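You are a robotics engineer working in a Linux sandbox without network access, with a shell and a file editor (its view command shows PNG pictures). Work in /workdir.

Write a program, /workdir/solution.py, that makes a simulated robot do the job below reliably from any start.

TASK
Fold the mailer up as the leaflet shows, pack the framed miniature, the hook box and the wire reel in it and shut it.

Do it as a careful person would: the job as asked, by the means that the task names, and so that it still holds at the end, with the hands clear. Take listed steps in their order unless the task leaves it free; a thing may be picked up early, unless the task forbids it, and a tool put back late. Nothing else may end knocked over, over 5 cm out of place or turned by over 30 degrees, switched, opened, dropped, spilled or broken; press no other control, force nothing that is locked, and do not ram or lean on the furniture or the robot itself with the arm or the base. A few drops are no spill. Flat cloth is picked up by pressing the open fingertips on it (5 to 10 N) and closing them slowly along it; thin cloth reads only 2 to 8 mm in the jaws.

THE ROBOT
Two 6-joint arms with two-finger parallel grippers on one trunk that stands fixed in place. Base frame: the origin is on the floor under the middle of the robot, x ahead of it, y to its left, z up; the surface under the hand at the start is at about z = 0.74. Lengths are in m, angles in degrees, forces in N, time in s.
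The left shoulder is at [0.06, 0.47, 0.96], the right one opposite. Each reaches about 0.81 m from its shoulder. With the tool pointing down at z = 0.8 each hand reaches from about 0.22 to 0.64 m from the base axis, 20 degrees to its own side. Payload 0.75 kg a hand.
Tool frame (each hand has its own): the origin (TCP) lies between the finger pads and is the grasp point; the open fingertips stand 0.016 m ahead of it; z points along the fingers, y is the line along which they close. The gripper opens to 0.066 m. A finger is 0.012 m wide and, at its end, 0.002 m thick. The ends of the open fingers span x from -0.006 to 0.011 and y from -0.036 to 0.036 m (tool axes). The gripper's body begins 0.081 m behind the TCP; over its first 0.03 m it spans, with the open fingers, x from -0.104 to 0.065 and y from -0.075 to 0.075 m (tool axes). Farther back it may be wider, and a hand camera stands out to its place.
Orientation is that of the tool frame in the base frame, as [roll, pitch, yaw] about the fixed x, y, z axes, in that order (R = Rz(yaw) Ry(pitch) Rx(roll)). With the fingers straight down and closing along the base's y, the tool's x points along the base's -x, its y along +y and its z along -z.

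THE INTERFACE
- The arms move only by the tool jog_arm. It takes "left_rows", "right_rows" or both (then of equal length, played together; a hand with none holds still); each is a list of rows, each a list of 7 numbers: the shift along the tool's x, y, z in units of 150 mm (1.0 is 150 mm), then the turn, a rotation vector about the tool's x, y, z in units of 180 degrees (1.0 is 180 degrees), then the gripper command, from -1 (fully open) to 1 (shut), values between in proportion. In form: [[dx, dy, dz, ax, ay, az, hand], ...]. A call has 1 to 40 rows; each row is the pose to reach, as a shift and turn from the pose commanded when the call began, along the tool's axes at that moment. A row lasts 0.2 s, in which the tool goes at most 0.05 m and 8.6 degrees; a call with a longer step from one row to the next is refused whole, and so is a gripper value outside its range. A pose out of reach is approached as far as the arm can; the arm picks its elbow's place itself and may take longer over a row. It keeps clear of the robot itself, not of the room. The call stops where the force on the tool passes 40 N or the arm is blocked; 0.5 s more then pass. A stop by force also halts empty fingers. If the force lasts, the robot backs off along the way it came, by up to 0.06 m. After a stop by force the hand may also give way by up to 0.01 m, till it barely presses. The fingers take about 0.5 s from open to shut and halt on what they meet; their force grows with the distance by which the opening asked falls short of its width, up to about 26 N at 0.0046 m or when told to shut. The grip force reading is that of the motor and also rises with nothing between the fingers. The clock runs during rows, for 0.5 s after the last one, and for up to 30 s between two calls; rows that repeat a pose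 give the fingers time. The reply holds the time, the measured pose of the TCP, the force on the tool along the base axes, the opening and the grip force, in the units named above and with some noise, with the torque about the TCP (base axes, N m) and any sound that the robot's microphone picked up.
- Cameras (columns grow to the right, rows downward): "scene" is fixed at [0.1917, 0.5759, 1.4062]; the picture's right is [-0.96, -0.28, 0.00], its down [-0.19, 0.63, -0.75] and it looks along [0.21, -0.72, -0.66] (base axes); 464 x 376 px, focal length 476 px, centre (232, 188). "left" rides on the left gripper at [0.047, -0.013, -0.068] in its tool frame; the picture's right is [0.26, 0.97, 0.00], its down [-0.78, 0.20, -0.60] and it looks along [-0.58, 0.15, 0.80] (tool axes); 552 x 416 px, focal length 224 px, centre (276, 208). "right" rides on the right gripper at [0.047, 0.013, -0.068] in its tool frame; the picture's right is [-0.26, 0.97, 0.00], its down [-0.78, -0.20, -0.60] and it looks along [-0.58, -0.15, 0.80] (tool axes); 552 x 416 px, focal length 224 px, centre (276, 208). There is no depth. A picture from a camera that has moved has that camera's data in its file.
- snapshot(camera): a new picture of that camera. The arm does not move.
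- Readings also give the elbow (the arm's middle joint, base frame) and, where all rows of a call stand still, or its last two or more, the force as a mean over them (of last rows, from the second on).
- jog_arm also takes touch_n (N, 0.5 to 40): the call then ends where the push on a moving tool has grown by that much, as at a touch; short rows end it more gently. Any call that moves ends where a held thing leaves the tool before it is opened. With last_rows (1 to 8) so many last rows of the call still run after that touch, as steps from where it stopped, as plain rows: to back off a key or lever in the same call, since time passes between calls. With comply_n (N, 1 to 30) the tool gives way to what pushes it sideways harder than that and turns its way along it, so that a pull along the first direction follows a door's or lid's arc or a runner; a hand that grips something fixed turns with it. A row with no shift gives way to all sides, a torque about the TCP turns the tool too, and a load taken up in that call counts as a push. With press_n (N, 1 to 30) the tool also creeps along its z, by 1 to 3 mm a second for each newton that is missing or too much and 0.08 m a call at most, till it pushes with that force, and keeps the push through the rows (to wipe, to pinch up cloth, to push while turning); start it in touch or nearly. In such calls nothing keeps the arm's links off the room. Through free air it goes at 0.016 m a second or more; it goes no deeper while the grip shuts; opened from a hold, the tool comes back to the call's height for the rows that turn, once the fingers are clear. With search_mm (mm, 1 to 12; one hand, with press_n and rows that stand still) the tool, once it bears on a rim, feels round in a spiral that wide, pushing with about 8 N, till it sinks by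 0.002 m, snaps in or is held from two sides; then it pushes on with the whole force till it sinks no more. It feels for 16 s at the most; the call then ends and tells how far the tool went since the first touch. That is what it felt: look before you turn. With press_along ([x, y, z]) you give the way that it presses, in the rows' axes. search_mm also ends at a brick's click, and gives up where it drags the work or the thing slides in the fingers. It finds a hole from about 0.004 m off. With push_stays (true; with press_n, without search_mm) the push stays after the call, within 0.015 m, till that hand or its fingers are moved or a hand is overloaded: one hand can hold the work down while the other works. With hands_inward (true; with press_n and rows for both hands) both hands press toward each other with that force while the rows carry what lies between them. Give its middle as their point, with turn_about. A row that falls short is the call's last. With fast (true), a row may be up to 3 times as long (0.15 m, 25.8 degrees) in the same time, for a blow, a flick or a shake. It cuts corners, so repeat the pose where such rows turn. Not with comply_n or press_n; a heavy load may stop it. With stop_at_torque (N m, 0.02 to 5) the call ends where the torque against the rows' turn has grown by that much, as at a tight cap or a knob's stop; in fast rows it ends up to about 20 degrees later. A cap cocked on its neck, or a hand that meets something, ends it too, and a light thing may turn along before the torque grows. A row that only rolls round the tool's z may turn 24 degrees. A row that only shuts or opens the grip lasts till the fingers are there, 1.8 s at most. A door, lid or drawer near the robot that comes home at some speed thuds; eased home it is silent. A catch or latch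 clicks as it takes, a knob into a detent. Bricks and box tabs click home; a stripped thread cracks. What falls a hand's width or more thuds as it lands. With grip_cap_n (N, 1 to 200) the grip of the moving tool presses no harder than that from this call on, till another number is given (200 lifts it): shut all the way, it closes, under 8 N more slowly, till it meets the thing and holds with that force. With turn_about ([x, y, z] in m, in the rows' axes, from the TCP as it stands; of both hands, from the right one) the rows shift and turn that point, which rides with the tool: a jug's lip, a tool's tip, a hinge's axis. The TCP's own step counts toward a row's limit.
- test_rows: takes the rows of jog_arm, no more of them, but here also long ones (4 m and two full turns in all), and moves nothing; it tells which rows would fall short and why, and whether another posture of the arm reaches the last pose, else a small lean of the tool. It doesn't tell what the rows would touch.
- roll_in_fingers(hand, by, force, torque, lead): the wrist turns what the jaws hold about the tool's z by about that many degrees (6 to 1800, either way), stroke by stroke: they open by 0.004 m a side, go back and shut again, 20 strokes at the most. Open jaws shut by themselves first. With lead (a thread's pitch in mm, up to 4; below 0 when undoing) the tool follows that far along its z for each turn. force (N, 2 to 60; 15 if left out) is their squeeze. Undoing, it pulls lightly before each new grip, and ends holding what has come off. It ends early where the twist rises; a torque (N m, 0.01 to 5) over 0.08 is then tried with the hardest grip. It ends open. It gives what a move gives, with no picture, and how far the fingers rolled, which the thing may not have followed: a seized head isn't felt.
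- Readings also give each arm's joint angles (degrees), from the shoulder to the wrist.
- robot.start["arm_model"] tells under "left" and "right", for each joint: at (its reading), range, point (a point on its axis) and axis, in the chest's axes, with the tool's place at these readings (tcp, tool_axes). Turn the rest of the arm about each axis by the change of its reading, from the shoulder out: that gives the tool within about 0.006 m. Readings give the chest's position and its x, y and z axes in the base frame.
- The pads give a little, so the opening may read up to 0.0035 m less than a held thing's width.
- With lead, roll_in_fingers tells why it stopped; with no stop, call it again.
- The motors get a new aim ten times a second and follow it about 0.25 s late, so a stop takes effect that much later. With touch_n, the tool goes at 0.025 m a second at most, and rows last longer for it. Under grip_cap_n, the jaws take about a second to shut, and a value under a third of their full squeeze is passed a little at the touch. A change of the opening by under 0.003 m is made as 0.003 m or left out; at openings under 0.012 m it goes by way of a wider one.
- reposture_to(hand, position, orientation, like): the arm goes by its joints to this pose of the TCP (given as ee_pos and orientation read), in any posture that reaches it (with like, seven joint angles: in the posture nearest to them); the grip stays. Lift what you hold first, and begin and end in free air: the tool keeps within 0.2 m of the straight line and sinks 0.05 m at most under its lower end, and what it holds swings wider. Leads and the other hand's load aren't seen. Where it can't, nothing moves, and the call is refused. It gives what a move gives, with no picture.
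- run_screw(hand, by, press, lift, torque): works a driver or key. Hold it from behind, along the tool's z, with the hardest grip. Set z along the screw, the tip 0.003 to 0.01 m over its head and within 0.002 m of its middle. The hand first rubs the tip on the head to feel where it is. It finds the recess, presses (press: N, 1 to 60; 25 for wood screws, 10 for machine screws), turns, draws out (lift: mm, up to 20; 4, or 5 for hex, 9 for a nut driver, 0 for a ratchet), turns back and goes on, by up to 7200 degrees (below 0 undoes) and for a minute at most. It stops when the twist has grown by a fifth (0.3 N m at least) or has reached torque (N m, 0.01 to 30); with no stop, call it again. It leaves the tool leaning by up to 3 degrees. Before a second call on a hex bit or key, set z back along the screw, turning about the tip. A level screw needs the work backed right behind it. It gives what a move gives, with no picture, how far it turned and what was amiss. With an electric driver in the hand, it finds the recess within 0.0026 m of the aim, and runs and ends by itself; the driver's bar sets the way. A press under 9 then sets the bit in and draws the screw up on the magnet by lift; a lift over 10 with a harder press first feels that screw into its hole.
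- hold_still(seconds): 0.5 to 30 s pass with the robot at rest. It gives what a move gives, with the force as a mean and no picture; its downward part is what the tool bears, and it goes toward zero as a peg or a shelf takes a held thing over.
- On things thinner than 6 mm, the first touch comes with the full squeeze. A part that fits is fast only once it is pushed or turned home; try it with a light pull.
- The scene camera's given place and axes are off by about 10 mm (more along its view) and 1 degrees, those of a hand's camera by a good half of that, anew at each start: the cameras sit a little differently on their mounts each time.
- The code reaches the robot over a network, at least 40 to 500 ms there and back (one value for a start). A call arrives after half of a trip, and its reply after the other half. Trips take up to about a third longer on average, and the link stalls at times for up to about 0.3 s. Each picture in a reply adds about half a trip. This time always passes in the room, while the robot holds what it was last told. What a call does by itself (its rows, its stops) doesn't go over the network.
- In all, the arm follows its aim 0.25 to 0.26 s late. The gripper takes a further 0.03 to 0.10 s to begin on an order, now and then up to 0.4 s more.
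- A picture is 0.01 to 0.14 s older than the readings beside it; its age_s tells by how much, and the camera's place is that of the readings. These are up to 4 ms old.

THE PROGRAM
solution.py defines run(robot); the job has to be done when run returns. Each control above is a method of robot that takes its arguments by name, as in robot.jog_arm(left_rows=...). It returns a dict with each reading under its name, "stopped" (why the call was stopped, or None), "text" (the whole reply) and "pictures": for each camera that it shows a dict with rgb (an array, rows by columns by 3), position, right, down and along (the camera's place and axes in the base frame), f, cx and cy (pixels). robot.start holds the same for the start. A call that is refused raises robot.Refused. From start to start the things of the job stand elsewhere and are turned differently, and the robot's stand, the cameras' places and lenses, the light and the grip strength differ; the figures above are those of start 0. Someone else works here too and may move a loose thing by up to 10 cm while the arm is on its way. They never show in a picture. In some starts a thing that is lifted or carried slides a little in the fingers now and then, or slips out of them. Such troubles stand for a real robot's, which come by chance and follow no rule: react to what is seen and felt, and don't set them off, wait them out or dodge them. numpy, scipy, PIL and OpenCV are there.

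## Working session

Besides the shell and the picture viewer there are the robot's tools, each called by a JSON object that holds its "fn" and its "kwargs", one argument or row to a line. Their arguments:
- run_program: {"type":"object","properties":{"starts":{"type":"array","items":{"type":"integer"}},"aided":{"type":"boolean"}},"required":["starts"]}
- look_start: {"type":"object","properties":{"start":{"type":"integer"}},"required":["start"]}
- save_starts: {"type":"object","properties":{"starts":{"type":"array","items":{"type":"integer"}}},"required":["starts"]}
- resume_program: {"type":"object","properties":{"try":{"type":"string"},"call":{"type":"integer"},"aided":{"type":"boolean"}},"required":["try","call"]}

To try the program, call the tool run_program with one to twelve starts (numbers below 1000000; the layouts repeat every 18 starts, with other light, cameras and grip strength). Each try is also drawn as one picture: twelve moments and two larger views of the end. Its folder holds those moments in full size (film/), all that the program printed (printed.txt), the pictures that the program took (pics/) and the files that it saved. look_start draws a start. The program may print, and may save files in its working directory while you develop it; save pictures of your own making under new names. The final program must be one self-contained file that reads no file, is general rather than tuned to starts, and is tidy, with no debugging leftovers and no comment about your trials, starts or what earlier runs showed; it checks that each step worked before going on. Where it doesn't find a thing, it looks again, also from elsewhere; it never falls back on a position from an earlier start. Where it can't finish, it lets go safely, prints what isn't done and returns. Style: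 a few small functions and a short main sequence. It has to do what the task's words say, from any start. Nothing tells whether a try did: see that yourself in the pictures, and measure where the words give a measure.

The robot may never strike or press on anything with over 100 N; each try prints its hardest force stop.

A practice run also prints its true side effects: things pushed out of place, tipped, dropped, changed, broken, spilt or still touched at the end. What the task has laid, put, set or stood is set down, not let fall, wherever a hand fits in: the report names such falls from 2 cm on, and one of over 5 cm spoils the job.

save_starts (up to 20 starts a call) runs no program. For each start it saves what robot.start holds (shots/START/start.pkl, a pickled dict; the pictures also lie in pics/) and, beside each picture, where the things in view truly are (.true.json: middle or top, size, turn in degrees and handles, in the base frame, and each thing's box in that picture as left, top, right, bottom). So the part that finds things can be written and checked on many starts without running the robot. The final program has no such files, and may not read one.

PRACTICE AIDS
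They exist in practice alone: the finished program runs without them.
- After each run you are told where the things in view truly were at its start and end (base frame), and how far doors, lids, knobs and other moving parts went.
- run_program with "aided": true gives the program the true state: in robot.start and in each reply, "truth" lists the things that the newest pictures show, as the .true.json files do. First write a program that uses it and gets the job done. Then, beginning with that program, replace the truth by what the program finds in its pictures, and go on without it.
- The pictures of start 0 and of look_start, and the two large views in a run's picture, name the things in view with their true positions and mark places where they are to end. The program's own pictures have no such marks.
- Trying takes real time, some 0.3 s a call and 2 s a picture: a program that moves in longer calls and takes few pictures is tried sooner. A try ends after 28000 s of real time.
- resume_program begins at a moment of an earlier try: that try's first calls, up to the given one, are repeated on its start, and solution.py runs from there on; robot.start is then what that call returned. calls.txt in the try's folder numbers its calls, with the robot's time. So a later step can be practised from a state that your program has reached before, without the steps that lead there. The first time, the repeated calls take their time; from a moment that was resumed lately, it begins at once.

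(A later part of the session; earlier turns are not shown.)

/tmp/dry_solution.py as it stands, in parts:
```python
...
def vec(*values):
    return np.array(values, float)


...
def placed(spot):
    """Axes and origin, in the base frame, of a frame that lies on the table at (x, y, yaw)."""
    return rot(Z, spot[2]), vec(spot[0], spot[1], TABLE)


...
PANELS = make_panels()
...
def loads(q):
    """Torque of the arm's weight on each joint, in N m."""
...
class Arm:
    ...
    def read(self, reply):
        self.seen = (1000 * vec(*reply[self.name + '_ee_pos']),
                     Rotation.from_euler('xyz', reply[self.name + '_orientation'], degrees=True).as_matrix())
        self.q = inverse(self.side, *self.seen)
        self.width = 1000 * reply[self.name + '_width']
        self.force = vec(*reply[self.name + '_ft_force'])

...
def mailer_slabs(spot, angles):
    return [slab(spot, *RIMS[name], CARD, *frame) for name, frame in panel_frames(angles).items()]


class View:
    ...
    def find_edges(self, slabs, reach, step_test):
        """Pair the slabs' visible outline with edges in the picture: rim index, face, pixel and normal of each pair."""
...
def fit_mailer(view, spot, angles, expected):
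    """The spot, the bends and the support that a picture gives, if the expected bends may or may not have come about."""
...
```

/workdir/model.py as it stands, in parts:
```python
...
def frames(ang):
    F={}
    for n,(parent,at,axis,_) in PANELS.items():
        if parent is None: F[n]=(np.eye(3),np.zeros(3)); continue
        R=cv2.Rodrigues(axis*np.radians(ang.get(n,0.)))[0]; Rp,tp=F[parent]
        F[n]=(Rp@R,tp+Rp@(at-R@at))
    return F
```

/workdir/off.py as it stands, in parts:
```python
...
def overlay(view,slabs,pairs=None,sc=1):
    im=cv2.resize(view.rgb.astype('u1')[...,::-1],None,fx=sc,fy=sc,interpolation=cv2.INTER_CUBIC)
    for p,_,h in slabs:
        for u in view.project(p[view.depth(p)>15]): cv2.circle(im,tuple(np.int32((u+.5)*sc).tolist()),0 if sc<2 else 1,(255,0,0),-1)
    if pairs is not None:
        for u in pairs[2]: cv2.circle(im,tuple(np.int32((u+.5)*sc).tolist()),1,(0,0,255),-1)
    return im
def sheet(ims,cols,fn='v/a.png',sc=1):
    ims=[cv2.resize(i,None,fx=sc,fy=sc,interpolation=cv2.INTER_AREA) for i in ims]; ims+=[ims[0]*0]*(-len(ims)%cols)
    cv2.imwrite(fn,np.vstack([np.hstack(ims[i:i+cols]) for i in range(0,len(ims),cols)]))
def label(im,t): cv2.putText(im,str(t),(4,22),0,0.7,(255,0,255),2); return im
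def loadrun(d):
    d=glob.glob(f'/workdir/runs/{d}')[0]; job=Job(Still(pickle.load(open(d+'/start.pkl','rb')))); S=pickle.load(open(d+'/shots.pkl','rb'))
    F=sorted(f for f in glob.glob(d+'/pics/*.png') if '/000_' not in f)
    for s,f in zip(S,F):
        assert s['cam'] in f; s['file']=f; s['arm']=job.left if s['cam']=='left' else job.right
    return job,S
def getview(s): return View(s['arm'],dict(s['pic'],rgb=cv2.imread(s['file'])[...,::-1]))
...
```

```bash
cd /workdir; cat > lg.sh <<'E'
#!/bin/bash
# lg.sh RUN FROM [TO]: log without the parking moves
sed -n "/===== $2/,/===== ${3:-99}/p" runs/$1/log.txt | grep -vE "^[0-9]+ t[0-9]+ [a-z_]+/park/(go|travel|settle)( [LR]\[[^ ]*\] e[^ ]* F[^ ]* w[0-9]+)? *$" | grep -vE "draw_back/(go|jaws) [LR][^ ]* e[^ ]* F[^ ]* w[0-9]+ *$" | grep -vE "/travel [LR][^ ]* e\[-?[0-3],-?[0-3],-?[0-3]\] F[^ ]* w[0-9]+ *$" | sed -E 's/^([0-9]+) t[0-9]+ ([a-z_<>]+\/)?/\1 /' | cut -c1-${W:-170}
E
chmod +x lg.sh; ./lg.sh 054_start6 3
```

```text
# ===== 3 start the front and back walls
166 look/snap 
# look err [ 0.2 -0.9  0.4] 
168 press/go L[8,45,13] e[-2,0,-2] F[-1,0,1] w0 
169 press/go L[8,45,2] e[-2,0,-1] F[-2,0,19] w0 
171 look/snap 
# look err [0.6 0.3 0.5] 
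173 pinch/go R[88,-100,21] e[0,0,-1] F[1,1,2] w37 
174 pinch/jaws R[86,-102,19] e[-2,-1,-2] F[-1,-1,0] w10 
175 pinch/jaws R[86,-101,19] e[-2,-1,-2] F[1,0,6] w2 Rbe=90
176 steer_back_wall/go R[52,-101,39] e[0,-1,-1] F[1,-4,1] w2 back=62
177 start_back_wall/wait L[9,44,2] e[-2,0,-1] F[-1,1,21] w0 R[52,-101,39] e[0,-1,-1] F[1,-4,2] w2 
178 steer_back_wall/go R[69,-102,35] e[-1,-2,-2] F[0,-2,-4] w2 back=35
180 draw_back/jaws R[70,-99,37] e[0,1,0] F[0,0,-2] w34 back=29
185 look/snap 
# look err [-0.  -0.3  0.3] 
191 look/snap 
# look err [-0.  -0.   0.2] 
193 pinch/go R[69,-100,35] e[0,0,0] F[0,0,1] w37 
194 pinch/jaws R[69,-100,34] e[0,0,-1] F[1,0,2] w10 
195 pinch/jaws R[69,-101,34] e[0,-1,-1] F[2,-1,5] w2 
196 slide_to/go R[105,-13,34] e[0,-1,-1] F[-3,-8,1] w2 M[-5,42,28,2,0]
203 look/snap 
# look err [ 0.1 -0.2  0.2] 
205 look/snap 
# look err [-0.4  0.2  0.3] 
207 pinch/go R[71,-100,34] e[1,0,-1] F[1,1,1] w37 
208 pinch/jaws R[68,-100,32] e[-2,0,-4] F[-1,-1,1] w10 
209 pinch/jaws R[67,-101,31] e[-3,-1,-4] F[-4,-3,1] w2 
211 press/go L[-96,45,15] e[-1,0,0] F[1,-1,2] w0 
212 press/go L[-97,47,2] e[-2,2,-1] F[2,-1,17] w0 
213 steer_back_wall/go R[-18,-110,120] e[4,-10,-9] F[3,3,-9] w2 front=41 back=36 Rbe=87 M[-30,-9,-5,49,48]
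214 start_front_wall/wait L[-101,46,4] e[-6,1,1] F[-2,2,24] w0 R[-19,-110,120] e[3,-10,-8] F[3,2,-7] w2 
215 steer_back_wall/go R[33,-102,90] e[-2,-2,-4] F[-4,-6,-2] w2 front=30 back=29 Rbe=90 M[-11,-2,-1,29,30]
216 draw_back/go L[-97,44,4] e[-1,-1,1] F[0,1,-2] w0 front=24 back=31 M[-11,-2,-1,31,28]
217 draw_back/go L[-101,74,109] e[-1,1,0] F[3,-5,-2] w0 Lbe=86
220 steer_back_wall/go R[70,-101,35] e[0,-1,0] F[-6,-5,2] w2 front=22 back=30 M[1,-1,-1,4,1]
222 draw_back/jaws R[70,-101,35] e[1,0,0] F[-6,-4,2] w34 M[1,-1,-1,1,0]
227 look/snap 
# look err [-0.3  0.6  0.5] Lbe 91/86 
# state front=22 Lbe=86 back=29 Rbe=89 spot [368.  -16.7  -1.2] cpu 1
# ===== 4 raise the front wall
229 look/snap 
# look err [-0.3  0.3  0.5] 
231 press/go L[34,41,13] e[-1,1,-2] F[-1,0,2] w0 
232 press/go L[34,40,2] e[-1,0,-1] F[4,-4,16] w0 
234 look/snap 
# look err [-0.4  0.5  0.6] front 30/22 
236 fold_front_wall/go R[-83,-50,17] e[-1,0,-1] F[1,1,2] w66 
237 over_bend/go R[-1,-43,33] e[-11,7,21] F[3,3,3] w30 !stopped in row 23 (left hand): the force on the tool passed its limit at 40 N (the readings are from after the sto
238 recover/go L[34,41,2] e[-1,2,-1] F[1,-2,24] w0 Lfe=-10 front=139 Rfe=-10
# TROUBLE the right arm was stopped: stopped in row 23 (left hand): the force on the tool passed its limit at 40 N (the readings are from after the stop); the commanded p
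240 draw_back/go L[28,70,62] e[-1,2,-5] F[5,-4,-2] w0 Lfe=-7 Rfe=-7
243 draw_back/go R[-6,-43,35] e[-5,0,1] F[3,5,0] w30 Lfe=-3 front=134 Rfe=-3
244 draw_back/jaws R[-7,-44,35] e[-5,-1,1] F[1,3,0] w34 front=127 M[5,3,2,1,0]
245 draw_back/go R[-5,-71,97] e[-4,-3,-3] F[4,5,-2] w34 front=81 back=28 M[27,1,9,21,21]
250 look/snap 
# look err [7.7 1.5 0. ] WRONG
251 press/travel L[34,42,119] e[-1,2,-6] F[-3,6,0] w0 
252 press/go L[33,43,8] e[-2,3,-7] F[0,0,2] w0 M[-4,1,0,14,13]
253 press/go L[34,41,2] e[-1,1,-1] F[2,-2,22] w0 M[-4,-1,0,1,0]
255 look/snap 
# look err [-0.8  0.4  1. ] 
257 fold_front_wall/go R[-56,-50,56] e[0,0,0] F[2,0,1] w66 
258 over_bend/go R[6,-47,25] e[-4,3,14] F[-15,-13,23] w31 Lfe=-46 front=153 Rfe=-46
259 over_bend/wait L[39,44,2] e[1,3,-1] F[2,1,23] w0 R[8,-47,20] e[-2,3,8] F[-10,-8,14] w30 Lfe=-77 front=161 Rfe=-77 M[1,1,1,1,0]
260 over_bend/go R[-44,-49,53] e[-1,1,0] F[5,4,-2] w52 Lfe=-43 front=95 Rfe=-43
264 look/snap 
# look err [-0.8  1.   0.7] Lfe -3/-43 Rfe -2/-43 
266 look/snap 
# look err [-0.8  1.   0.7] 
268 lift_flap/go R[-2,-208,16] e[0,0,0] F[1,1,1] w66 
269 lift_flap/go R[-2,-202,11] e[0,0,2] F[-2,-8,-2] w66 
270 lift_flap/go R[-8,-162,60] e[-6,4,-4] F[-1,-2,-3] w66 
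271 lift_flap/wait L[37,42,2] e[1,3,-1] F[0,1,24] w0 
272 lift_flap/go R[-3,-214,21] e[-1,-1,0] F[0,1,1] w66 
276 look/snap 
# look err [-0.7  0.8  0.7] 
277 draw_back/go L[37,40,4] e[1,0,1] F[-1,2,-1] w0 M[-2,0,0,4,2]
278 draw_back/go L[29,70,61] e[-1,2,-6] F[4,-5,-3] w0 M[0,0,0,20,20]
282 look/snap 
# look err [10.3  0.4  0.3] Ri 24/0 WRONG
284 press/go R[8,-41,13] e[-2,-1,-2] F[0,0,3] w0 M[-4,1,1,12,11]
285 press/go R[10,-39,3] e[0,1,0] F[4,4,19] w0 M[-4,2,1,1,0]
287 look/snap 
# look err [-0.8 -0.3  0.7] 
288 lift_flap/travel L[-2,211,105] e[0,3,-4] F[-3,4,0] w66 
289 lift_flap/go L[-3,211,13] e[-1,3,-4] F[1,-2,2] w66 
290 lift_flap/go L[-4,200,9] e[-2,-2,0] F[-2,7,-1] w66 
291 lift_flap/go L[-4,179,55] e[-2,12,-10] F[-6,13,8] w66 Lt=18 Li=31
292 lift_flap/wait R[12,-41,3] e[0,0,0] F[3,0,21] w0 Lt=15 Li=36
293 lift_flap/go L[-4,217,18] e[-2,4,-4] F[1,-1,2] w66 Lt=4 Li=15
298 look/snap 
# look err [-0.9 -0.1  0.6] 
299 draw_back/go R[14,-39,5] e[1,1,2] F[-1,0,-2] w0 M[-1,1,0,3,2]
300 draw_back/go R[5,-70,66] e[-1,-1,-1] F[4,4,-4] w0 M[2,2,0,20,20]
# state Lfe=-43 Lt=4 front=94 Li=15 Lbe=86 back=27 Rbe=89 Rfe=-43 spot [396.4 -17.8   7.9] cpu 2
# ===== 5 fold the front ears
304 look/snap 
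# look err [7.2 2.2 0.8] WRONG
306 pinch/go L[-51,53,41] e[-1,0,-1] F[-2,5,1] w37 
307 pinch/jaws L[-51,52,41] e[0,-1,-1] F[-2,3,0] w10 front=89 M[-6,1,1,18,18]
308 pinch/jaws L[-51,51,41] e[0,-1,-1] F[-2,2,2] w2 front=79 M[-2,0,0,18,15]
309 hold_front_wall/go L[-63,61,28] e[-5,8,-13] F[1,-1,1] w2 Ro=3 M[-10,10,1,12,7]
311 look/snap 
# look err [ 2.1  0.9 -0.4] 
312 fold_front_ear/travel R[-81,-128,122] e[0,0,1] F[-4,-3,0] w0 front=81
313 fold_front_ear/go R[-79,-126,52] e[1,2,16] F[-9,-11,34] w0 front=86 Rfe=-41 Ro=6 M[-5,5,1,11,5]
314 over_bend/go R[2,-112,54] e[36,-39,18] F[-6,-25,27] w0 front=92 Rfe=-4 Ro=4 M[16,35,15,8,4]
315 over_bend/wait L[-47,72,16] e[4,29,-26] F[0,12,1] w4 R[3,-109,54] e[37,-36,18] F[-4,-22,24] w0 M[16,37,15,6,3]
316 over_bend/go R[-19,-116,52] e[9,4,16] F[3,3,9] w0 front=86 Rfe=-24 M[17,33,13,7,3]
317 park/go R[-26,-123,130] e[2,-3,0] F[0,0,-2] w0 Rfe=-15 M[-8,10,1,7,3]
320 look/snap 
# look err [ 1.   0.9 -0.3] Rfe 92/-15 
# TROUBLE the right front ear panel is not bent far enough
321 draw_back/go L[-50,33,41] e[-3,-1,-1] F[0,-1,-3] w2 front=69 Ro=1 M[1,-19,1,19,17]
322 draw_back/jaws L[-48,31,45] e[-1,-3,3] F[2,-1,-2] w34 front=77 M[3,-20,1,21,20]
332 look/snap 
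# look err [7.3 1.3 1.6] front 86/77 WRONG
334 pinch/go L[-64,52,40] e[-1,0,0] F[-2,4,3] w37 front=85 back=26 M[5,0,-1,17,17]
335 pinch/jaws L[-63,52,41] e[0,0,0] F[-2,5,1] w10 
336 pinch/jaws L[-62,51,41] e[1,-1,0] F[-2,4,1] w0 
# TROUBLE no card between the fingers
```

```bash
cd /workdir; grep -l "^ *[0-9]* .*front" runs/0[34]*/printed.txt | tr '\n' ' '; for r in $(grep -l " over" runs/0[234]*/printed.txt); do echo $r; grep -B3 -A2 " over" $r | cut -c1-220; done | head -70
```

```text
runs/031_start2/printed.txt runs/032_start2/printed.txt runs/034_start2/printed.txt runs/035_start2/printed.txt runs/036_start2/printed.txt runs/038_start2/printed.txt runs/040_start2/printed.txt runs/041_start2/printed.txt runs/042_start2/printed.txt 
```

View /workdir/runs/054_start6/film.png

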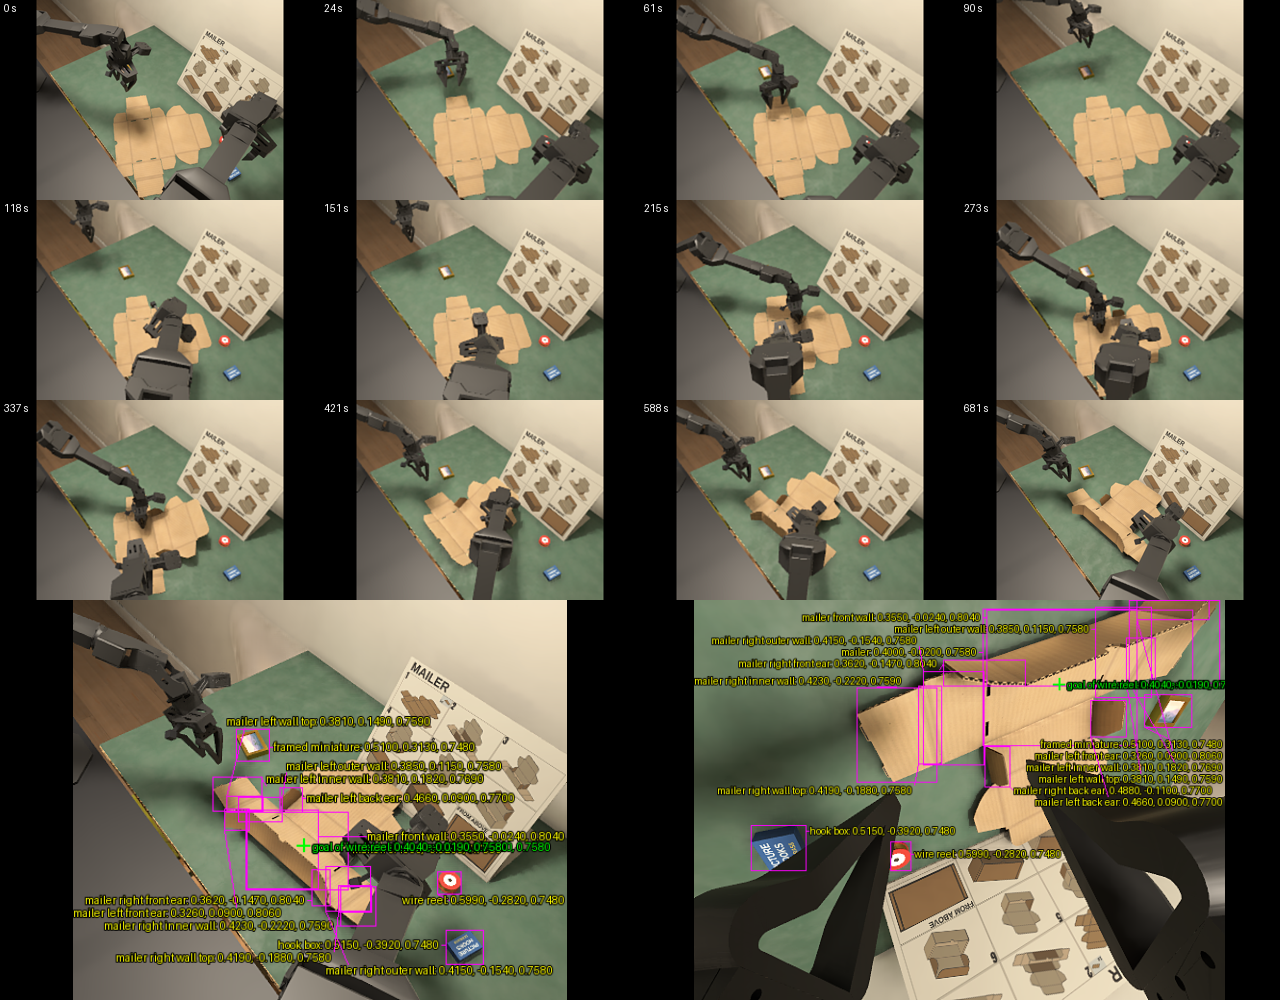

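```bash
cd /workdir; for r in 031 032 034 035 036 038 040 041 042; do echo "--- $r"; grep -E "front" runs/${r}_start2/printed.txt | cut -c1-200 | head -9; done; cat e14.py | head -30
```

```text
--- 031
   snap front=83 bearL=93 bearR=90
ear R[-36.3,-71.1,36.5] e[-3,2,0] F[-5,-4,2] w0 front=117 topR=1 M[4,1,1] 3 t0
rest R[-26.2,-121.5,119.4] e[1,-1,-1] F[0,0,-4] w0 front=83 fearR=1 M[4,1,1] 3 t0
ear L[-37.3,69.4,36.9] e[-4,-4,1] F[-3,4,1] w0 front=124 fearL=-1 M[0,-1,1] -1 t0
rest L[-25.8,120.4,120.9] e[1,0,1] F[0,-1,-2] w0 front=83 fearL=1 M[0,-1,1] -1 t0
--- 032
   snap front=83 bearL=93 bearR=90
gripped L[-61.7,54.8,47.7] e[1,0,-1] F[2,-4,11] w2 front=80 M[3,0,2] 0 t0
   snap front=79
   snap front=80 M[0,-2,1] 0 t0
--- 034
   snap front=80 back=86 fearL=90 bearL=93 fearR=91 bearR=89 M[0,0,1] -1 t0
--- 035
   snap front=80 back=86 fearL=90 bearL=93 fearR=91 bearR=89 M[0,0,1] -1 t0
--- 036
   snap front=80 back=86 fearL=90 bearL=93 fearR=91 bearR=89 M[0,0,1] -1 t0
--- 038
   snap front=80 back=86 fearL=90 bearL=93 fearR=91 bearR=89 M[0,0,1] -1 t0
--- 040
   snap front=80 back=88 innerL=27 topR=5 innerR=19 fearR=89 bearR=89
--- 041
front L[-61.9,68.4,53.9] e[-6,-2,2] F[-3,3,1] w0 front=84 back=88 fearL=91 bearL=93 topR=5 innerR=19 fearR=89 bearR=89 M[4,-1,1] -2 t0
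   snap front=88 M[4,-1,1] -2 t0
front L[-80.3,68.7,121.5] e[0,-1,2] F[1,-1,-3] w0  M[4,-1,1] -2 t0
--- 042
front L[-61.9,68.4,53.9] e[-6,-2,2] F[-3,3,1] w0 front=84 back=88 fearL=91 bearL=93 topR=5 innerR=19 fearR=89 bearR=89 M[4,-1,1] -2 t0
   snap front=88 M[4,-1,1] -2 t0
front L[-80.3,68.0,121.3] e[0,-2,1] F[1,-1,-3] w0  M[4,-1,1] -2 t0
def run(robot):
    b=Exp2(robot,2,(0.348,-0.009,4.0))
    hold(b,-1,(-2,25)); b.snap('scene','left')
    fold_ear(b,1,80); away(b,1); away(b,-1)
    hold(b,1,(-2,25)); b.snap('scene','right')
    fold_ear(b,-1,80)
    raise_wall(b,-1,1,0,60,12); away(b,-1)
    shift(b,1,(42,0)); away(b,1)
    hold(b,1,(30,10)); b.snap('scene','left','right')
    f=Flap(b,-1,(-54,-25),(-1,0),(-1,0)); f.lift(62.5,top=32)
    b.snap('scene','left','right')
```

```bash
cd /workdir; for r in 027 028 029 030; do echo "--- $r"; tail -8 runs/${r}_start2/solution.py | cut -c1-200; cut -c1-190 runs/${r}_start2/printed.txt | tail -16; done
```

```text
--- 027
    hold(b,1); b.snap('scene','right')
    fold_ear(b,-1,-80); fold_ear(b,-1,80)
    b.snap('scene','left','right')
    raise_wall(b,-1,-1,0,50,-25); raise_wall(b,-1,-1,ang(b,'front'),91,-30)
    raise_wall(b,-1,1,0,48,15); raise_wall(b,-1,1,ang(b,'back'),91,24)
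    b.snap('scene','left','right')
    lift(b,-1,0,169,65,top=35)
    b.snap('scene','left','right')
ear rest R[81.1,-109.5,75.5] e[1,-1,0] F[-1,1,-3] w66 fearR=87 bearR=84 M[0,2,1] 0 t0
   snap fearR=87 bearR=84 M[0,2,1] 0 t0
["right hand out of reach, approached as far as the arm can: row 24 (row 24: the arm would meet the robot's body; short by 0.011 m and 0.0 degrees)"]
wall R[-57.5,-97.8,53.9] e[-2,0,7] F[-3,-2,-2] w2 front=42 fearR=90 bearR=84 M[0,2,1] 0 t0
wall rest R[-61.9,-97.6,112.9] e[-4,0,9] F[-1,0,-3] w30 front=21 fearR=87 bearR=84 M[0,2,1] 0 t0
wall R[-24.7,-97.9,46.3] e[1,0,10] F[0,0,3] w2 front=83 fearR=89 bearR=84 M[-1,2,1] 0 t0
wall rest R[-38.3,-97.6,114.3] e[-3,0,9] F[0,-1,-3] w30 front=47 fearR=87 bearR=84 M[-1,2,1] 0 t0
wall R[47.7,-98.0,49.6] e[-9,0,3] F[3,4,-10] w2 front=47 back=46 fearR=87 bearR=90 M[-1,2,2] 0 t0
wall rest R[46.1,-97.6,111.0] e[-4,0,10] F[4,5,-1] w30 front=47 back=19 fearR=87 bearR=84 M[-2,1,1] -1 t0
LIMIT right [ 39.  71.  18.  13. 109.  35.]
wall R[23.0,-99.8,47.1] e[-1,-1,11] F[4,2,2] w2 front=47 back=73 lid=-6 fearR=87 bearR=88 M[-2,1,1] -1 t0
wall rest R[21.1,-98.7,111.8] e[-4,0,9] F[3,4,-2] w30 front=47 back=35 fearR=87 bearR=84 M[-4,0,1] -2 t0
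   snap front=47 back=35 lid=-2 bearR=84 M[-4,0,1] -2 t0
lifted R[-11.3,-214.0,47.4] e[-7,8,10] F[-1,-1,-2] w66 front=47 back=35 lid=-2 bearR=84 M[-4,0,1] -2 t0
rest R[-6.9,-240.9,10.7] e[-3,1,10] F[-1,0,2] w66 front=47 back=35 lid=-2 bearR=84 M[-4,0,1] -2 t0
   snap front=47 back=35 fearR=87 bearR=84 M[-4,0,1] -2 t0
--- 028
    fold_ear(b,1,80); away(b,1); away(b,-1)
    hold(b,1,(-2,25)); b.snap('scene','right')
    fold_ear(b,-1,80)
    raise_wall(b,-1,1,0,60,12); away(b,-1)
    shift(b,1,(42,0)); away(b,1)
    hold(b,1,(30,10)); b.snap('scene','left','right')
    f=Flap(b,-1,(-54,-25),(-1,0),(-1,0)); f.lift(62.5,top=32)
    b.snap('scene','left','right')
folded L[81.4,85.6,16.3] e[1,0,0] F[-3,4,2] w31 bearL=157 M[0,-1,1] -1 t0
rest L[81.5,112.5,75.6] e[2,0,0] F[0,0,-3] w58 bearL=93 M[0,-1,1] -1 t0
   snap 
lifted R[79.7,-137.8,30.3] e[0,-1,-1] F[-2,-6,0] w66 bearR=37 M[0,1,1] 1 t0
rest R[78.8,-154.4,0.9] e[-1,2,0] F[-4,-3,3] w66 bearR=16 M[0,1,1] 1 t0
folded R[81.8,-86.3,16.2] e[2,-1,0] F[-1,-2,1] w31 bearR=156 M[0,1,1] 1 t0
rest R[81.5,-113.9,76.1] e[1,-2,0] F[0,-1,-3] w58 bearR=92 M[0,1,1] 1 t0
wall R[47.8,-101.1,44.5] e[0,-1,-2] F[2,0,2] w2 back=59 bearR=89 M[-1,-1,1] -1 t0
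wall rest R[42.4,-100.1,99.8] e[0,0,0] F[4,5,-1] w30 back=28 M[-2,-1,1] -1 t0
shift L[34.7,21.4,3.1] e[-6,-3,0] F[2,-1,10] w0 back=26 M[33,-5,1] -2 t0
   snap 
lifted R[-93.6,-31.5,32.9] e[13,-7,0] F[-1,0,-3] w66 
["right hand out of reach, approached as far as the arm can: row 8 (row 8: the arm would meet the robot's body; short by 0.007 m and 3.0 degrees)"]
rest R[-121.3,-25.1,21.1] e[0,0,0] F[1,0,0] w66 
["right hand out of reach, approached as far as the arm can: row 1 (row 1: the arm would meet the robot's body; short by 0.004 m and 0.0 degrees)"]
   snap 
--- 029
        f=Flap(b,-1,(-54,-25),(-1,0),(c,0)); P,R,h,r=f.at,f.R(el),'right',62.5
        b.mv1(h,[(P(r+6,50),R,-1),(P(r+6,8),R)])
        b.mv1(h,[(P(r+6,0),R),(P(r+5,0),R,-1,(0,0,-4))],step=3,tag='down')
        b.mv1(h,[(P(r,0),R,-1,-f.u*F-4*Z)],step=3,tag='push')
        for a in (2,5,10,18,28):
            b.mv1(h,[(P(*pol(r,a)),R,-1,f.H-P(*pol(F,a)))],step=4,tag=f'a{a}')
            if a>9 and ang(b,'front')<2: break
        b.mv1(h,[(P(r+6,50),R,-1)],tag='off')
a18 R[-96.8,-32.9,18.9] e[17,-8,0] F[0,-1,-2] w66 front=-0 M[0,1,1] 1 t0
off R[-123.1,-25.7,49.3] e[-1,-1,-1] F[3,5,-2] w66  M[0,1,1] 1 t0
down R[-123.1,-27.6,-0.2] e[-2,-3,0] F[-1,-1,12] w65 
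push R[-118.1,-26.6,-0.0] e[-2,-2,0] F[-13,-9,9] w66 
a2 R[-114.9,-27.2,1.2] e[2,-2,-1] F[-7,0,-4] w66 front=1 M[2,2,1] 0 t0
a5 R[-113.9,-26.6,4.1] e[2,-2,-1] F[-7,3,-4] w66 front=4 M[3,2,1] 0 t0
a10 R[-113.8,-26.4,7.8] e[2,-1,-3] F[-7,0,-5] w66 front=7 M[3,2,1] 0 t0
a18 R[-90.5,-36.3,19.9] e[23,-11,1] F[-1,0,-3] w66 front=-0 M[3,2,1] 0 t0
off R[-123.2,-25.8,49.8] e[-1,-1,0] F[3,4,-2] w66  M[3,2,1] 0 t0
down R[-123.0,-27.3,-0.7] e[-2,-2,-1] F[-2,-2,8] w66 
push R[-117.2,-26.6,-0.4] e[-1,-2,0] F[-12,-5,7] w66 
a2 R[-116.9,-26.7,0.7] e[0,-2,-1] F[-9,-1,-3] w66 front=1
a5 R[-116.0,-26.2,2.3] e[0,-1,-3] F[-7,3,-4] w66 front=2
a10 R[-115.2,-25.5,7.6] e[0,-1,-3] F[-7,2,-5] w66 front=7 M[2,1,1] 0 t0
a18 R[-88.5,-36.4,19.7] e[25,-11,0] F[0,1,-2] w66 front=-0 M[2,1,1] 1 t0
off R[-122.9,-25.6,50.2] e[0,-1,0] F[3,5,-2] w66  M[2,1,1] 1 t0
--- 030
    b.mv(R=[(p+(-16,0,90),R,-1),(p+(-16,0,0),R)]); b.mv(R=[arc(a) for a in np.linspace(a0-14,top,12)],step=8); b.wait(6); b.say('over')
    b.mv(R=[arc(a) for a in np.linspace(top,75,6)[1:]]+[(arc(75)[0]+Z*40,None)],step=10,tag='rest')
def run(robot):
    b=Exp2(robot,2,(0.348,-0.009,4.0))
    b.snap('scene','left','right')
    reverse_fold(b); away(b,-1); b.snap('scene','left','right')
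    hold(b,1,(30,15)); b.snap('scene','left','right')
    front_wall(b); away(b,-1); b.snap('scene','left','right')
   snap bearL=93 bearR=92
swung L[-98.4,46.3,1.7] e[-3,1,-1] F[0,-2,16] w0 R[-11.1,-101.1,139.8] e[0,-1,-1] F[4,5,-4] w2 front=61 bearR=89 M[-29,-1,50] -1 t62
half R[53.6,-101.3,97.0] e[-1,-1,-2] F[-5,-5,-1] w2 front=31 M[-9,-1,30] -1 t32
flat R[88.2,-100.0,27.5] e[-1,0,-2] F[-7,-5,1] w2  M[0,-1,3] 0 t1
   snap  M[0,0,2] 0 t0
   snap 
["right hand out of reach, approached as far as the arm can: row 20 (row 20: the arm would meet the robot's body; short by 0.004 m and 0.0 degrees)"]
over L[32.8,15.3,2.7] e[2,0,0] F[3,-4,16] w0 R[-38.1,-46.2,31.4] e[-8,4,2] F[-9,-4,7] w32 front=141 fearL=-13 fearR=-13
rest R[-75.6,-49.4,88.0] e[-1,0,0] F[-1,0,-3] w53 front=83 fearL=-1 fearR=-1
   snap 
```

```bash
cd /workdir; for r in 041 042 047 049 050; do echo "--- $r"; sed -n '/^def run/,$p' runs/${r}_start2/solution.py | cut -c1-220; done; cut -c1-200 runs/041_start2/printed.txt | head -20;  cut -c1-200 runs/032_start2/printed.txt | head -30
```

```text
--- 041
def run(robot):
    b=Exp2(robot,2,(0.348,-0.009,4.0)); look=lambda:b.snap('scene','left','right')
    b.refit(); R=aim(dirn(-90,80),X); b.tip['left']=MID
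    b.mv(L=[(V(-80,70,120),R,1),(V(-80,70,52),R)],free=True); b.mv(L=[(V(-56,70,52),R)],step=6,tag='front'); b.snap('left'); b.mv(L=[(V(-80,70,52),R),(V(-80,70,120),R)],tag='front'); b.snap('left')
    Q=lambda y,z:(V(-2,y,z),side_R(1,30),-1); b.tip['left']=MID+[0,0.033,0]; b.mv(L=[Q(245,100),Q(243,3)],free=True)
    side_up(b,1); knee(b,1); b.snap('left')
    side_roll(b,1); b.snap('left')
    p,R=b.local('left',b.A['left'].goal)
    r=b.mv(L=[(p,R,gripcmd(40))],tag='open')
    r=b.mv(L=[(p-R[:,2]*70,R)],tag='up'); b.snap('left')
--- 042
def run(robot):
    b=Exp2(robot,2,(0.348,-0.009,4.0)); look=lambda:b.snap('scene','left','right')
    b.refit(); R=aim(dirn(-90,80),X); b.tip['left']=MID
    b.mv(L=[(V(-80,70,120),R,1),(V(-80,70,52),R)],free=True); b.mv(L=[(V(-56,70,52),R)],step=6,tag='front'); b.snap('left'); b.mv(L=[(V(-80,70,52),R),(V(-80,70,120),R)],tag='front'); b.snap('left')
    Q=lambda y,z:(V(-2,y,z),side_R(1,30),-1); b.tip['left']=MID+[0,0.033,0]; b.mv(L=[Q(245,100),Q(243,3)],free=True)
    side_up(b,1); knee(b,1); b.snap('left')
    side_roll(b,1); b.snap('left')
    p,R=b.local('left',b.A['left'].goal)
    r=b.mv(L=[(p,R,gripcmd(40))],tag='open')
    r=b.mv(L=[(p-R[:,2]*70,R)],tag='up'); b.snap('left')
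--- 047
def run(robot):
    b=Exp2(robot,2,(0.348,-0.009,4.0)); look=lambda:b.snap('scene','left','right')
    b.refit(); R=aim(dirn(-90,80),X); b.tip['left']=MID
    b.mv(L=[(V(-80,70,120),R,1),(V(-80,70,52),R)],free=True); b.mv(L=[(V(-58,70,52),R)],step=6); b.mv(L=[(V(-80,70,52),R),(V(-80,70,120),R)],tag='front'); b.snap('left')
    Q=lambda y,z:(V(-2,y,z),side_R(1,30),-1); b.tip['left']=MID+[0,0.033,0]; b.mv(L=[Q(245,100),Q(243,3)],free=True)
    side_up(b,1); knee(b,1); b.snap('left')
    s,x,h=1,-2,'left'; b.tip[h]=MID; b.refit(); b.stage='roll'
    def P(y,z,w,tilt):
        R=side_R(s,tilt,24); return V(x,y*s,z)-R[:,1]*s*w/2,R,gripcmd(w)
    b.mv1(h,[P(240,110,66,20),P(235,46,66,20)],free=True)
    b.mv1(h,[P(*w) for w in [(177,54,66,20),(137,50,66,20),(120,50,56,20),(104,51,46,20),(104,43,40,14),(104,32,36,6),(105,18,34,0)]],step=6,tag='in'); tabpos(b)
    b.refit()
    C=lambda y,z,tilt,f=(0,0,0):(V(x,y,z),side_R(s,tilt,24),None,f)
    for w,y in ((26,91),(20,94),(15,96),(11,98),(6,99),(0,99.7)):
        b.mv1(h,[C(y,19,0)],step=4); b.jaw(h,w,tag=f'w{w}'); tabpos(b)
    b.snap('left')
    for t in (-4,-8,-4,0,4,8,0):
        b.mv1(h,[C(99.7,19,t)],step=4,turn=2,tag=f'tilt{t}'); tabpos(b)
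    b.mv1(h,[C(99.7,19,0,(0,0,-15))],step=4,tag='down'); tabpos(b)
    b.jaw(h,9,tag='w9'); tabpos(b)
    b.mv1(h,[C(99.7,14,0,(0,0,-15))],step=4,tag='down'); tabpos(b)
    b.mv1(h,[C(99.7,18,0)],step=4,tag='down'); tabpos(b)
    b.snap('left')
    b.jaw(h,25,tag='open'); tabpos(b)
    p,R=b.local('left',b.A['left'].goal)
    r=b.mv(L=[(p-R[:,2]*70,R)],tag='up'); b.snap('left')
--- 049
def run(robot):
    b=Exp2(robot,2,(0.348,-0.009,4.0)); look=lambda:b.snap('scene','left','right')
    b.refit(); R=aim(dirn(-90,80),X); b.tip['left']=MID
    b.mv(L=[(V(-80,70,120),R,1),(V(-80,70,52),R)],free=True); b.mv(L=[(V(-58,70,52),R)],step=6); b.mv(L=[(V(-80,70,52),R),(V(-80,70,120),R)],tag='front'); b.snap('left')
    side_wall(b,1)
    ungrip(b,-1); b.snap('right','scene'); away(b,-1); b.snap('right')
    side_wall(b,-1)
    ungrip(b,-1); ungrip(b,1); away(b,1); away(b,-1); look()
--- 050
def run(robot):
    b=Exp2(robot,2,(0.348,-0.009,4.0)); look=lambda:b.snap('scene','left','right')
    b.refit(); R=aim(dirn(-90,80),X); b.tip['left']=MID
    b.mv(L=[(V(-80,70,120),R,1),(V(-80,70,52),R)],free=True); b.mv(L=[(V(-58,70,52),R)],step=6); b.mv(L=[(V(-80,70,52),R),(V(-80,70,120),R)],tag='front'); b.snap('left')
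    side_wall(b,1)
    ungrip(b,-1); away(b,-1); b.snap('right')
    side_wall(b,-1)
    ungrip(b,-1); seat(b,-1); ungrip(b,1); seat(b,1); away(b,1); away(b,-1); look(); b.say('end')
front L[-61.9,68.4,53.9] e[-6,-2,2] F[-3,3,1] w0 front=84 back=88 fearL=91 bearL=93 topR=5 innerR=19 fearR=89 bearR=89 M[4,-1,1] -2 t0
   snap front=88 M[4,-1,1] -2 t0
front L[-80.3,68.7,121.5] e[0,-1,2] F[1,-1,-3] w0  M[4,-1,1] -2 t0
   snap  M[4,-1,1] -2 t0
up L[-0.4,81.2,83.7] e[2,-1,2] F[-1,4,2] w66 outerL=80 topL=12 innerL=71
rest L[-2.2,179.4,141.4] e[0,-1,1] F[1,-1,-3] w66 topL=4 innerL=40
(135, 68) L[-1.2,135.3,68.5] e[1,0,0] F[-2,5,2] w0 outerL=68 innerL=42
(106, 77) L[-0.5,106.6,77.6] e[2,1,1] F[-2,5,1] w0 outerL=88
(101, 73) L[-0.3,101.0,75.6] e[2,0,3] F[-2,5,3] w0 outerL=90 topL=9 innerL=53
(100, 68, (2.5, 6.0)) L[-0.3,98.6,71.9] e[2,-1,4] F[1,4,14] w0 topL=16 innerL=69
(99, 66.5, (5, 12)) L[-0.3,95.8,70.4] e[2,-3,4] F[2,4,16] w0 topL=37 innerL=57
knee L[-0.6,95.0,69.7] e[1,-4,3] F[2,2,16] w0 topL=46 innerL=52
rest L[-1.1,183.5,130.5] e[1,-2,0] F[0,-2,-3] w0 topL=24 innerL=40
   snap 
(100, 82, 66) L[-1.1,132.5,83.3] e[1,0,1] F[-2,3,2] w66 outerL=75 topL=29 innerL=49
(75, 72, 66) L[-1.1,108.4,73.7] e[1,0,2] F[-1,5,2] w66 outerL=90 topL=34 innerL=55
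(68, 55, 60) L[-0.5,95.4,57.5] e[1,-3,3] F[-1,4,4] w60 topL=43 innerL=70
(74, 38, 42) L[-2.0,89.6,41.8] e[0,-5,4] F[-1,3,3] w42 outerL=85 topL=48 innerL=87 fearL=90 bearL=90
(82, 27, 28) L[-2.2,93.2,28.4] e[0,-3,1] F[0,-3,4] w29 outerL=88 topL=46 innerL=110
(90, 22, 17) L[-1.2,97.3,23.7] e[1,-1,2] F[0,-1,3] w15 outerL=90 innerL=125
   snap front=83 bearL=93 bearR=90
gripped L[-61.7,54.8,47.7] e[1,0,-1] F[2,-4,11] w2 front=80 M[3,0,2] 0 t0
ear R[-35.7,-74.6,35.8] e[2,-2,0] F[-1,-3,1] w0 fearR=154 M[1,2,2] 1 t0
rest R[-32.7,-121.1,120.0] e[0,-1,0] F[0,1,-3] w0 fearR=91 M[1,2,2] 1 t0
gripped R[-63.4,-54.2,47.1] e[-1,1,-2] F[3,3,10] w2 
   snap front=79
ear L[-35.2,73.7,35.1] e[3,1,-1] F[-1,4,1] w0 fearL=152 M[1,-2,2] -1 t0
rest L[-30.5,120.6,120.4] e[2,0,0] F[1,0,-3] w0 fearL=90 M[0,-2,2] -1 t0
   snap front=80 M[0,-2,1] 0 t0
wall R[44.8,-100.9,43.7] e[-1,-1,-2] F[1,2,2] w2 back=61 M[-1,0,1] -1 t0
wall rest R[42.4,-100.2,100.5] e[1,0,0] F[4,4,-1] w30 back=29 M[-1,0,1] -1 t0
wall R[27.4,-100.9,36.4] e[-1,-1,-2] F[1,1,2] w2 back=86 M[-2,-1,1] 0 t0
   snap  M[-2,-1,1] 0 t0
```

```bash
cd /workdir; cat > lk.py <<'E'
"""lk.py RUN n1 n2 ..: redo the looks at these call numbers offline and draw them"""
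exec(open('/workdir/off.py').read())
def load(run):
    job,S=loadrun(run); import os
    d=glob.glob(f'/workdir/runs/{run}')[0]; f=sorted(glob.glob(d+'/stage*.pkl'))[0]; st=pickle.loads(pickle.load(open(f,'rb'))[2])
    for h in 'left','right': getattr(job,h).__dict__.update(st[h]|dict(job=job))
    job.frames=st.get('frames'); job.table=st['table']; return job,S
def believed(job,spot):
    (A,a),(B,b)=placed(job.frames[0]),placed(job.frames[1]); return vec(*(B@A.T@(placed(spot)[1]-a)+b)[:2],spot[2]+job.frames[1][2]-job.frames[0][2])
def tiny(n): return n if ' ' not in n else n[0].upper()+{'outer wall':'o','wall top':'t','inner wall':'i','front ear':'fe','back ear':'be','wing':'w'}[n.split(' ',1)[1]]
if __name__=='__main__':
    job,S=load(sys.argv[1]); ims=[]
    for s in S:
        if str(s['n']) in sys.argv[2:]:
            v=getview(s); spot,ang,sup=fit_mailer(v,s['belief'][0],s['belief'][1],s['expected'])
            print(s['n'],spot-believed(job,s['spots']['mailer']),sup,*[f"{tiny(n)} {ang[n]:.0f}/{s['angles'].get(n,0):.0f}" for n in PANELS if abs(ang[n]-s['angles'].get(n,0))>3 or n in s['expected']])
            sl=mailer_slabs(spot,ang); ims.append(label(overlay(v,sl,v.find_edges(sl,3,card_step),1.25),s['n']))
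    sheet(ims,2)
E
cat >> off.py <<'E'
E
python3 lk.py 054_start6 227 234 264 276 298 171
```

```text
171 [0.6 0.3 0.5] 163
227 [-0.3  0.6  0.5] 153 front 0/22 Lbe 91/86
234 [-0.4  0.5  0.6] 127 front 30/22
264 [-0.8  1.   0.7] 212 front 98/95 Lfe -3/-43 Rfe -2/-43
276 [-0.7  0.8  0.7] 205 Rt 1/0 Ri 1/0
298 [-0.9 -0.1  0.6] 173 Lt 4/4 Li 16/15
```

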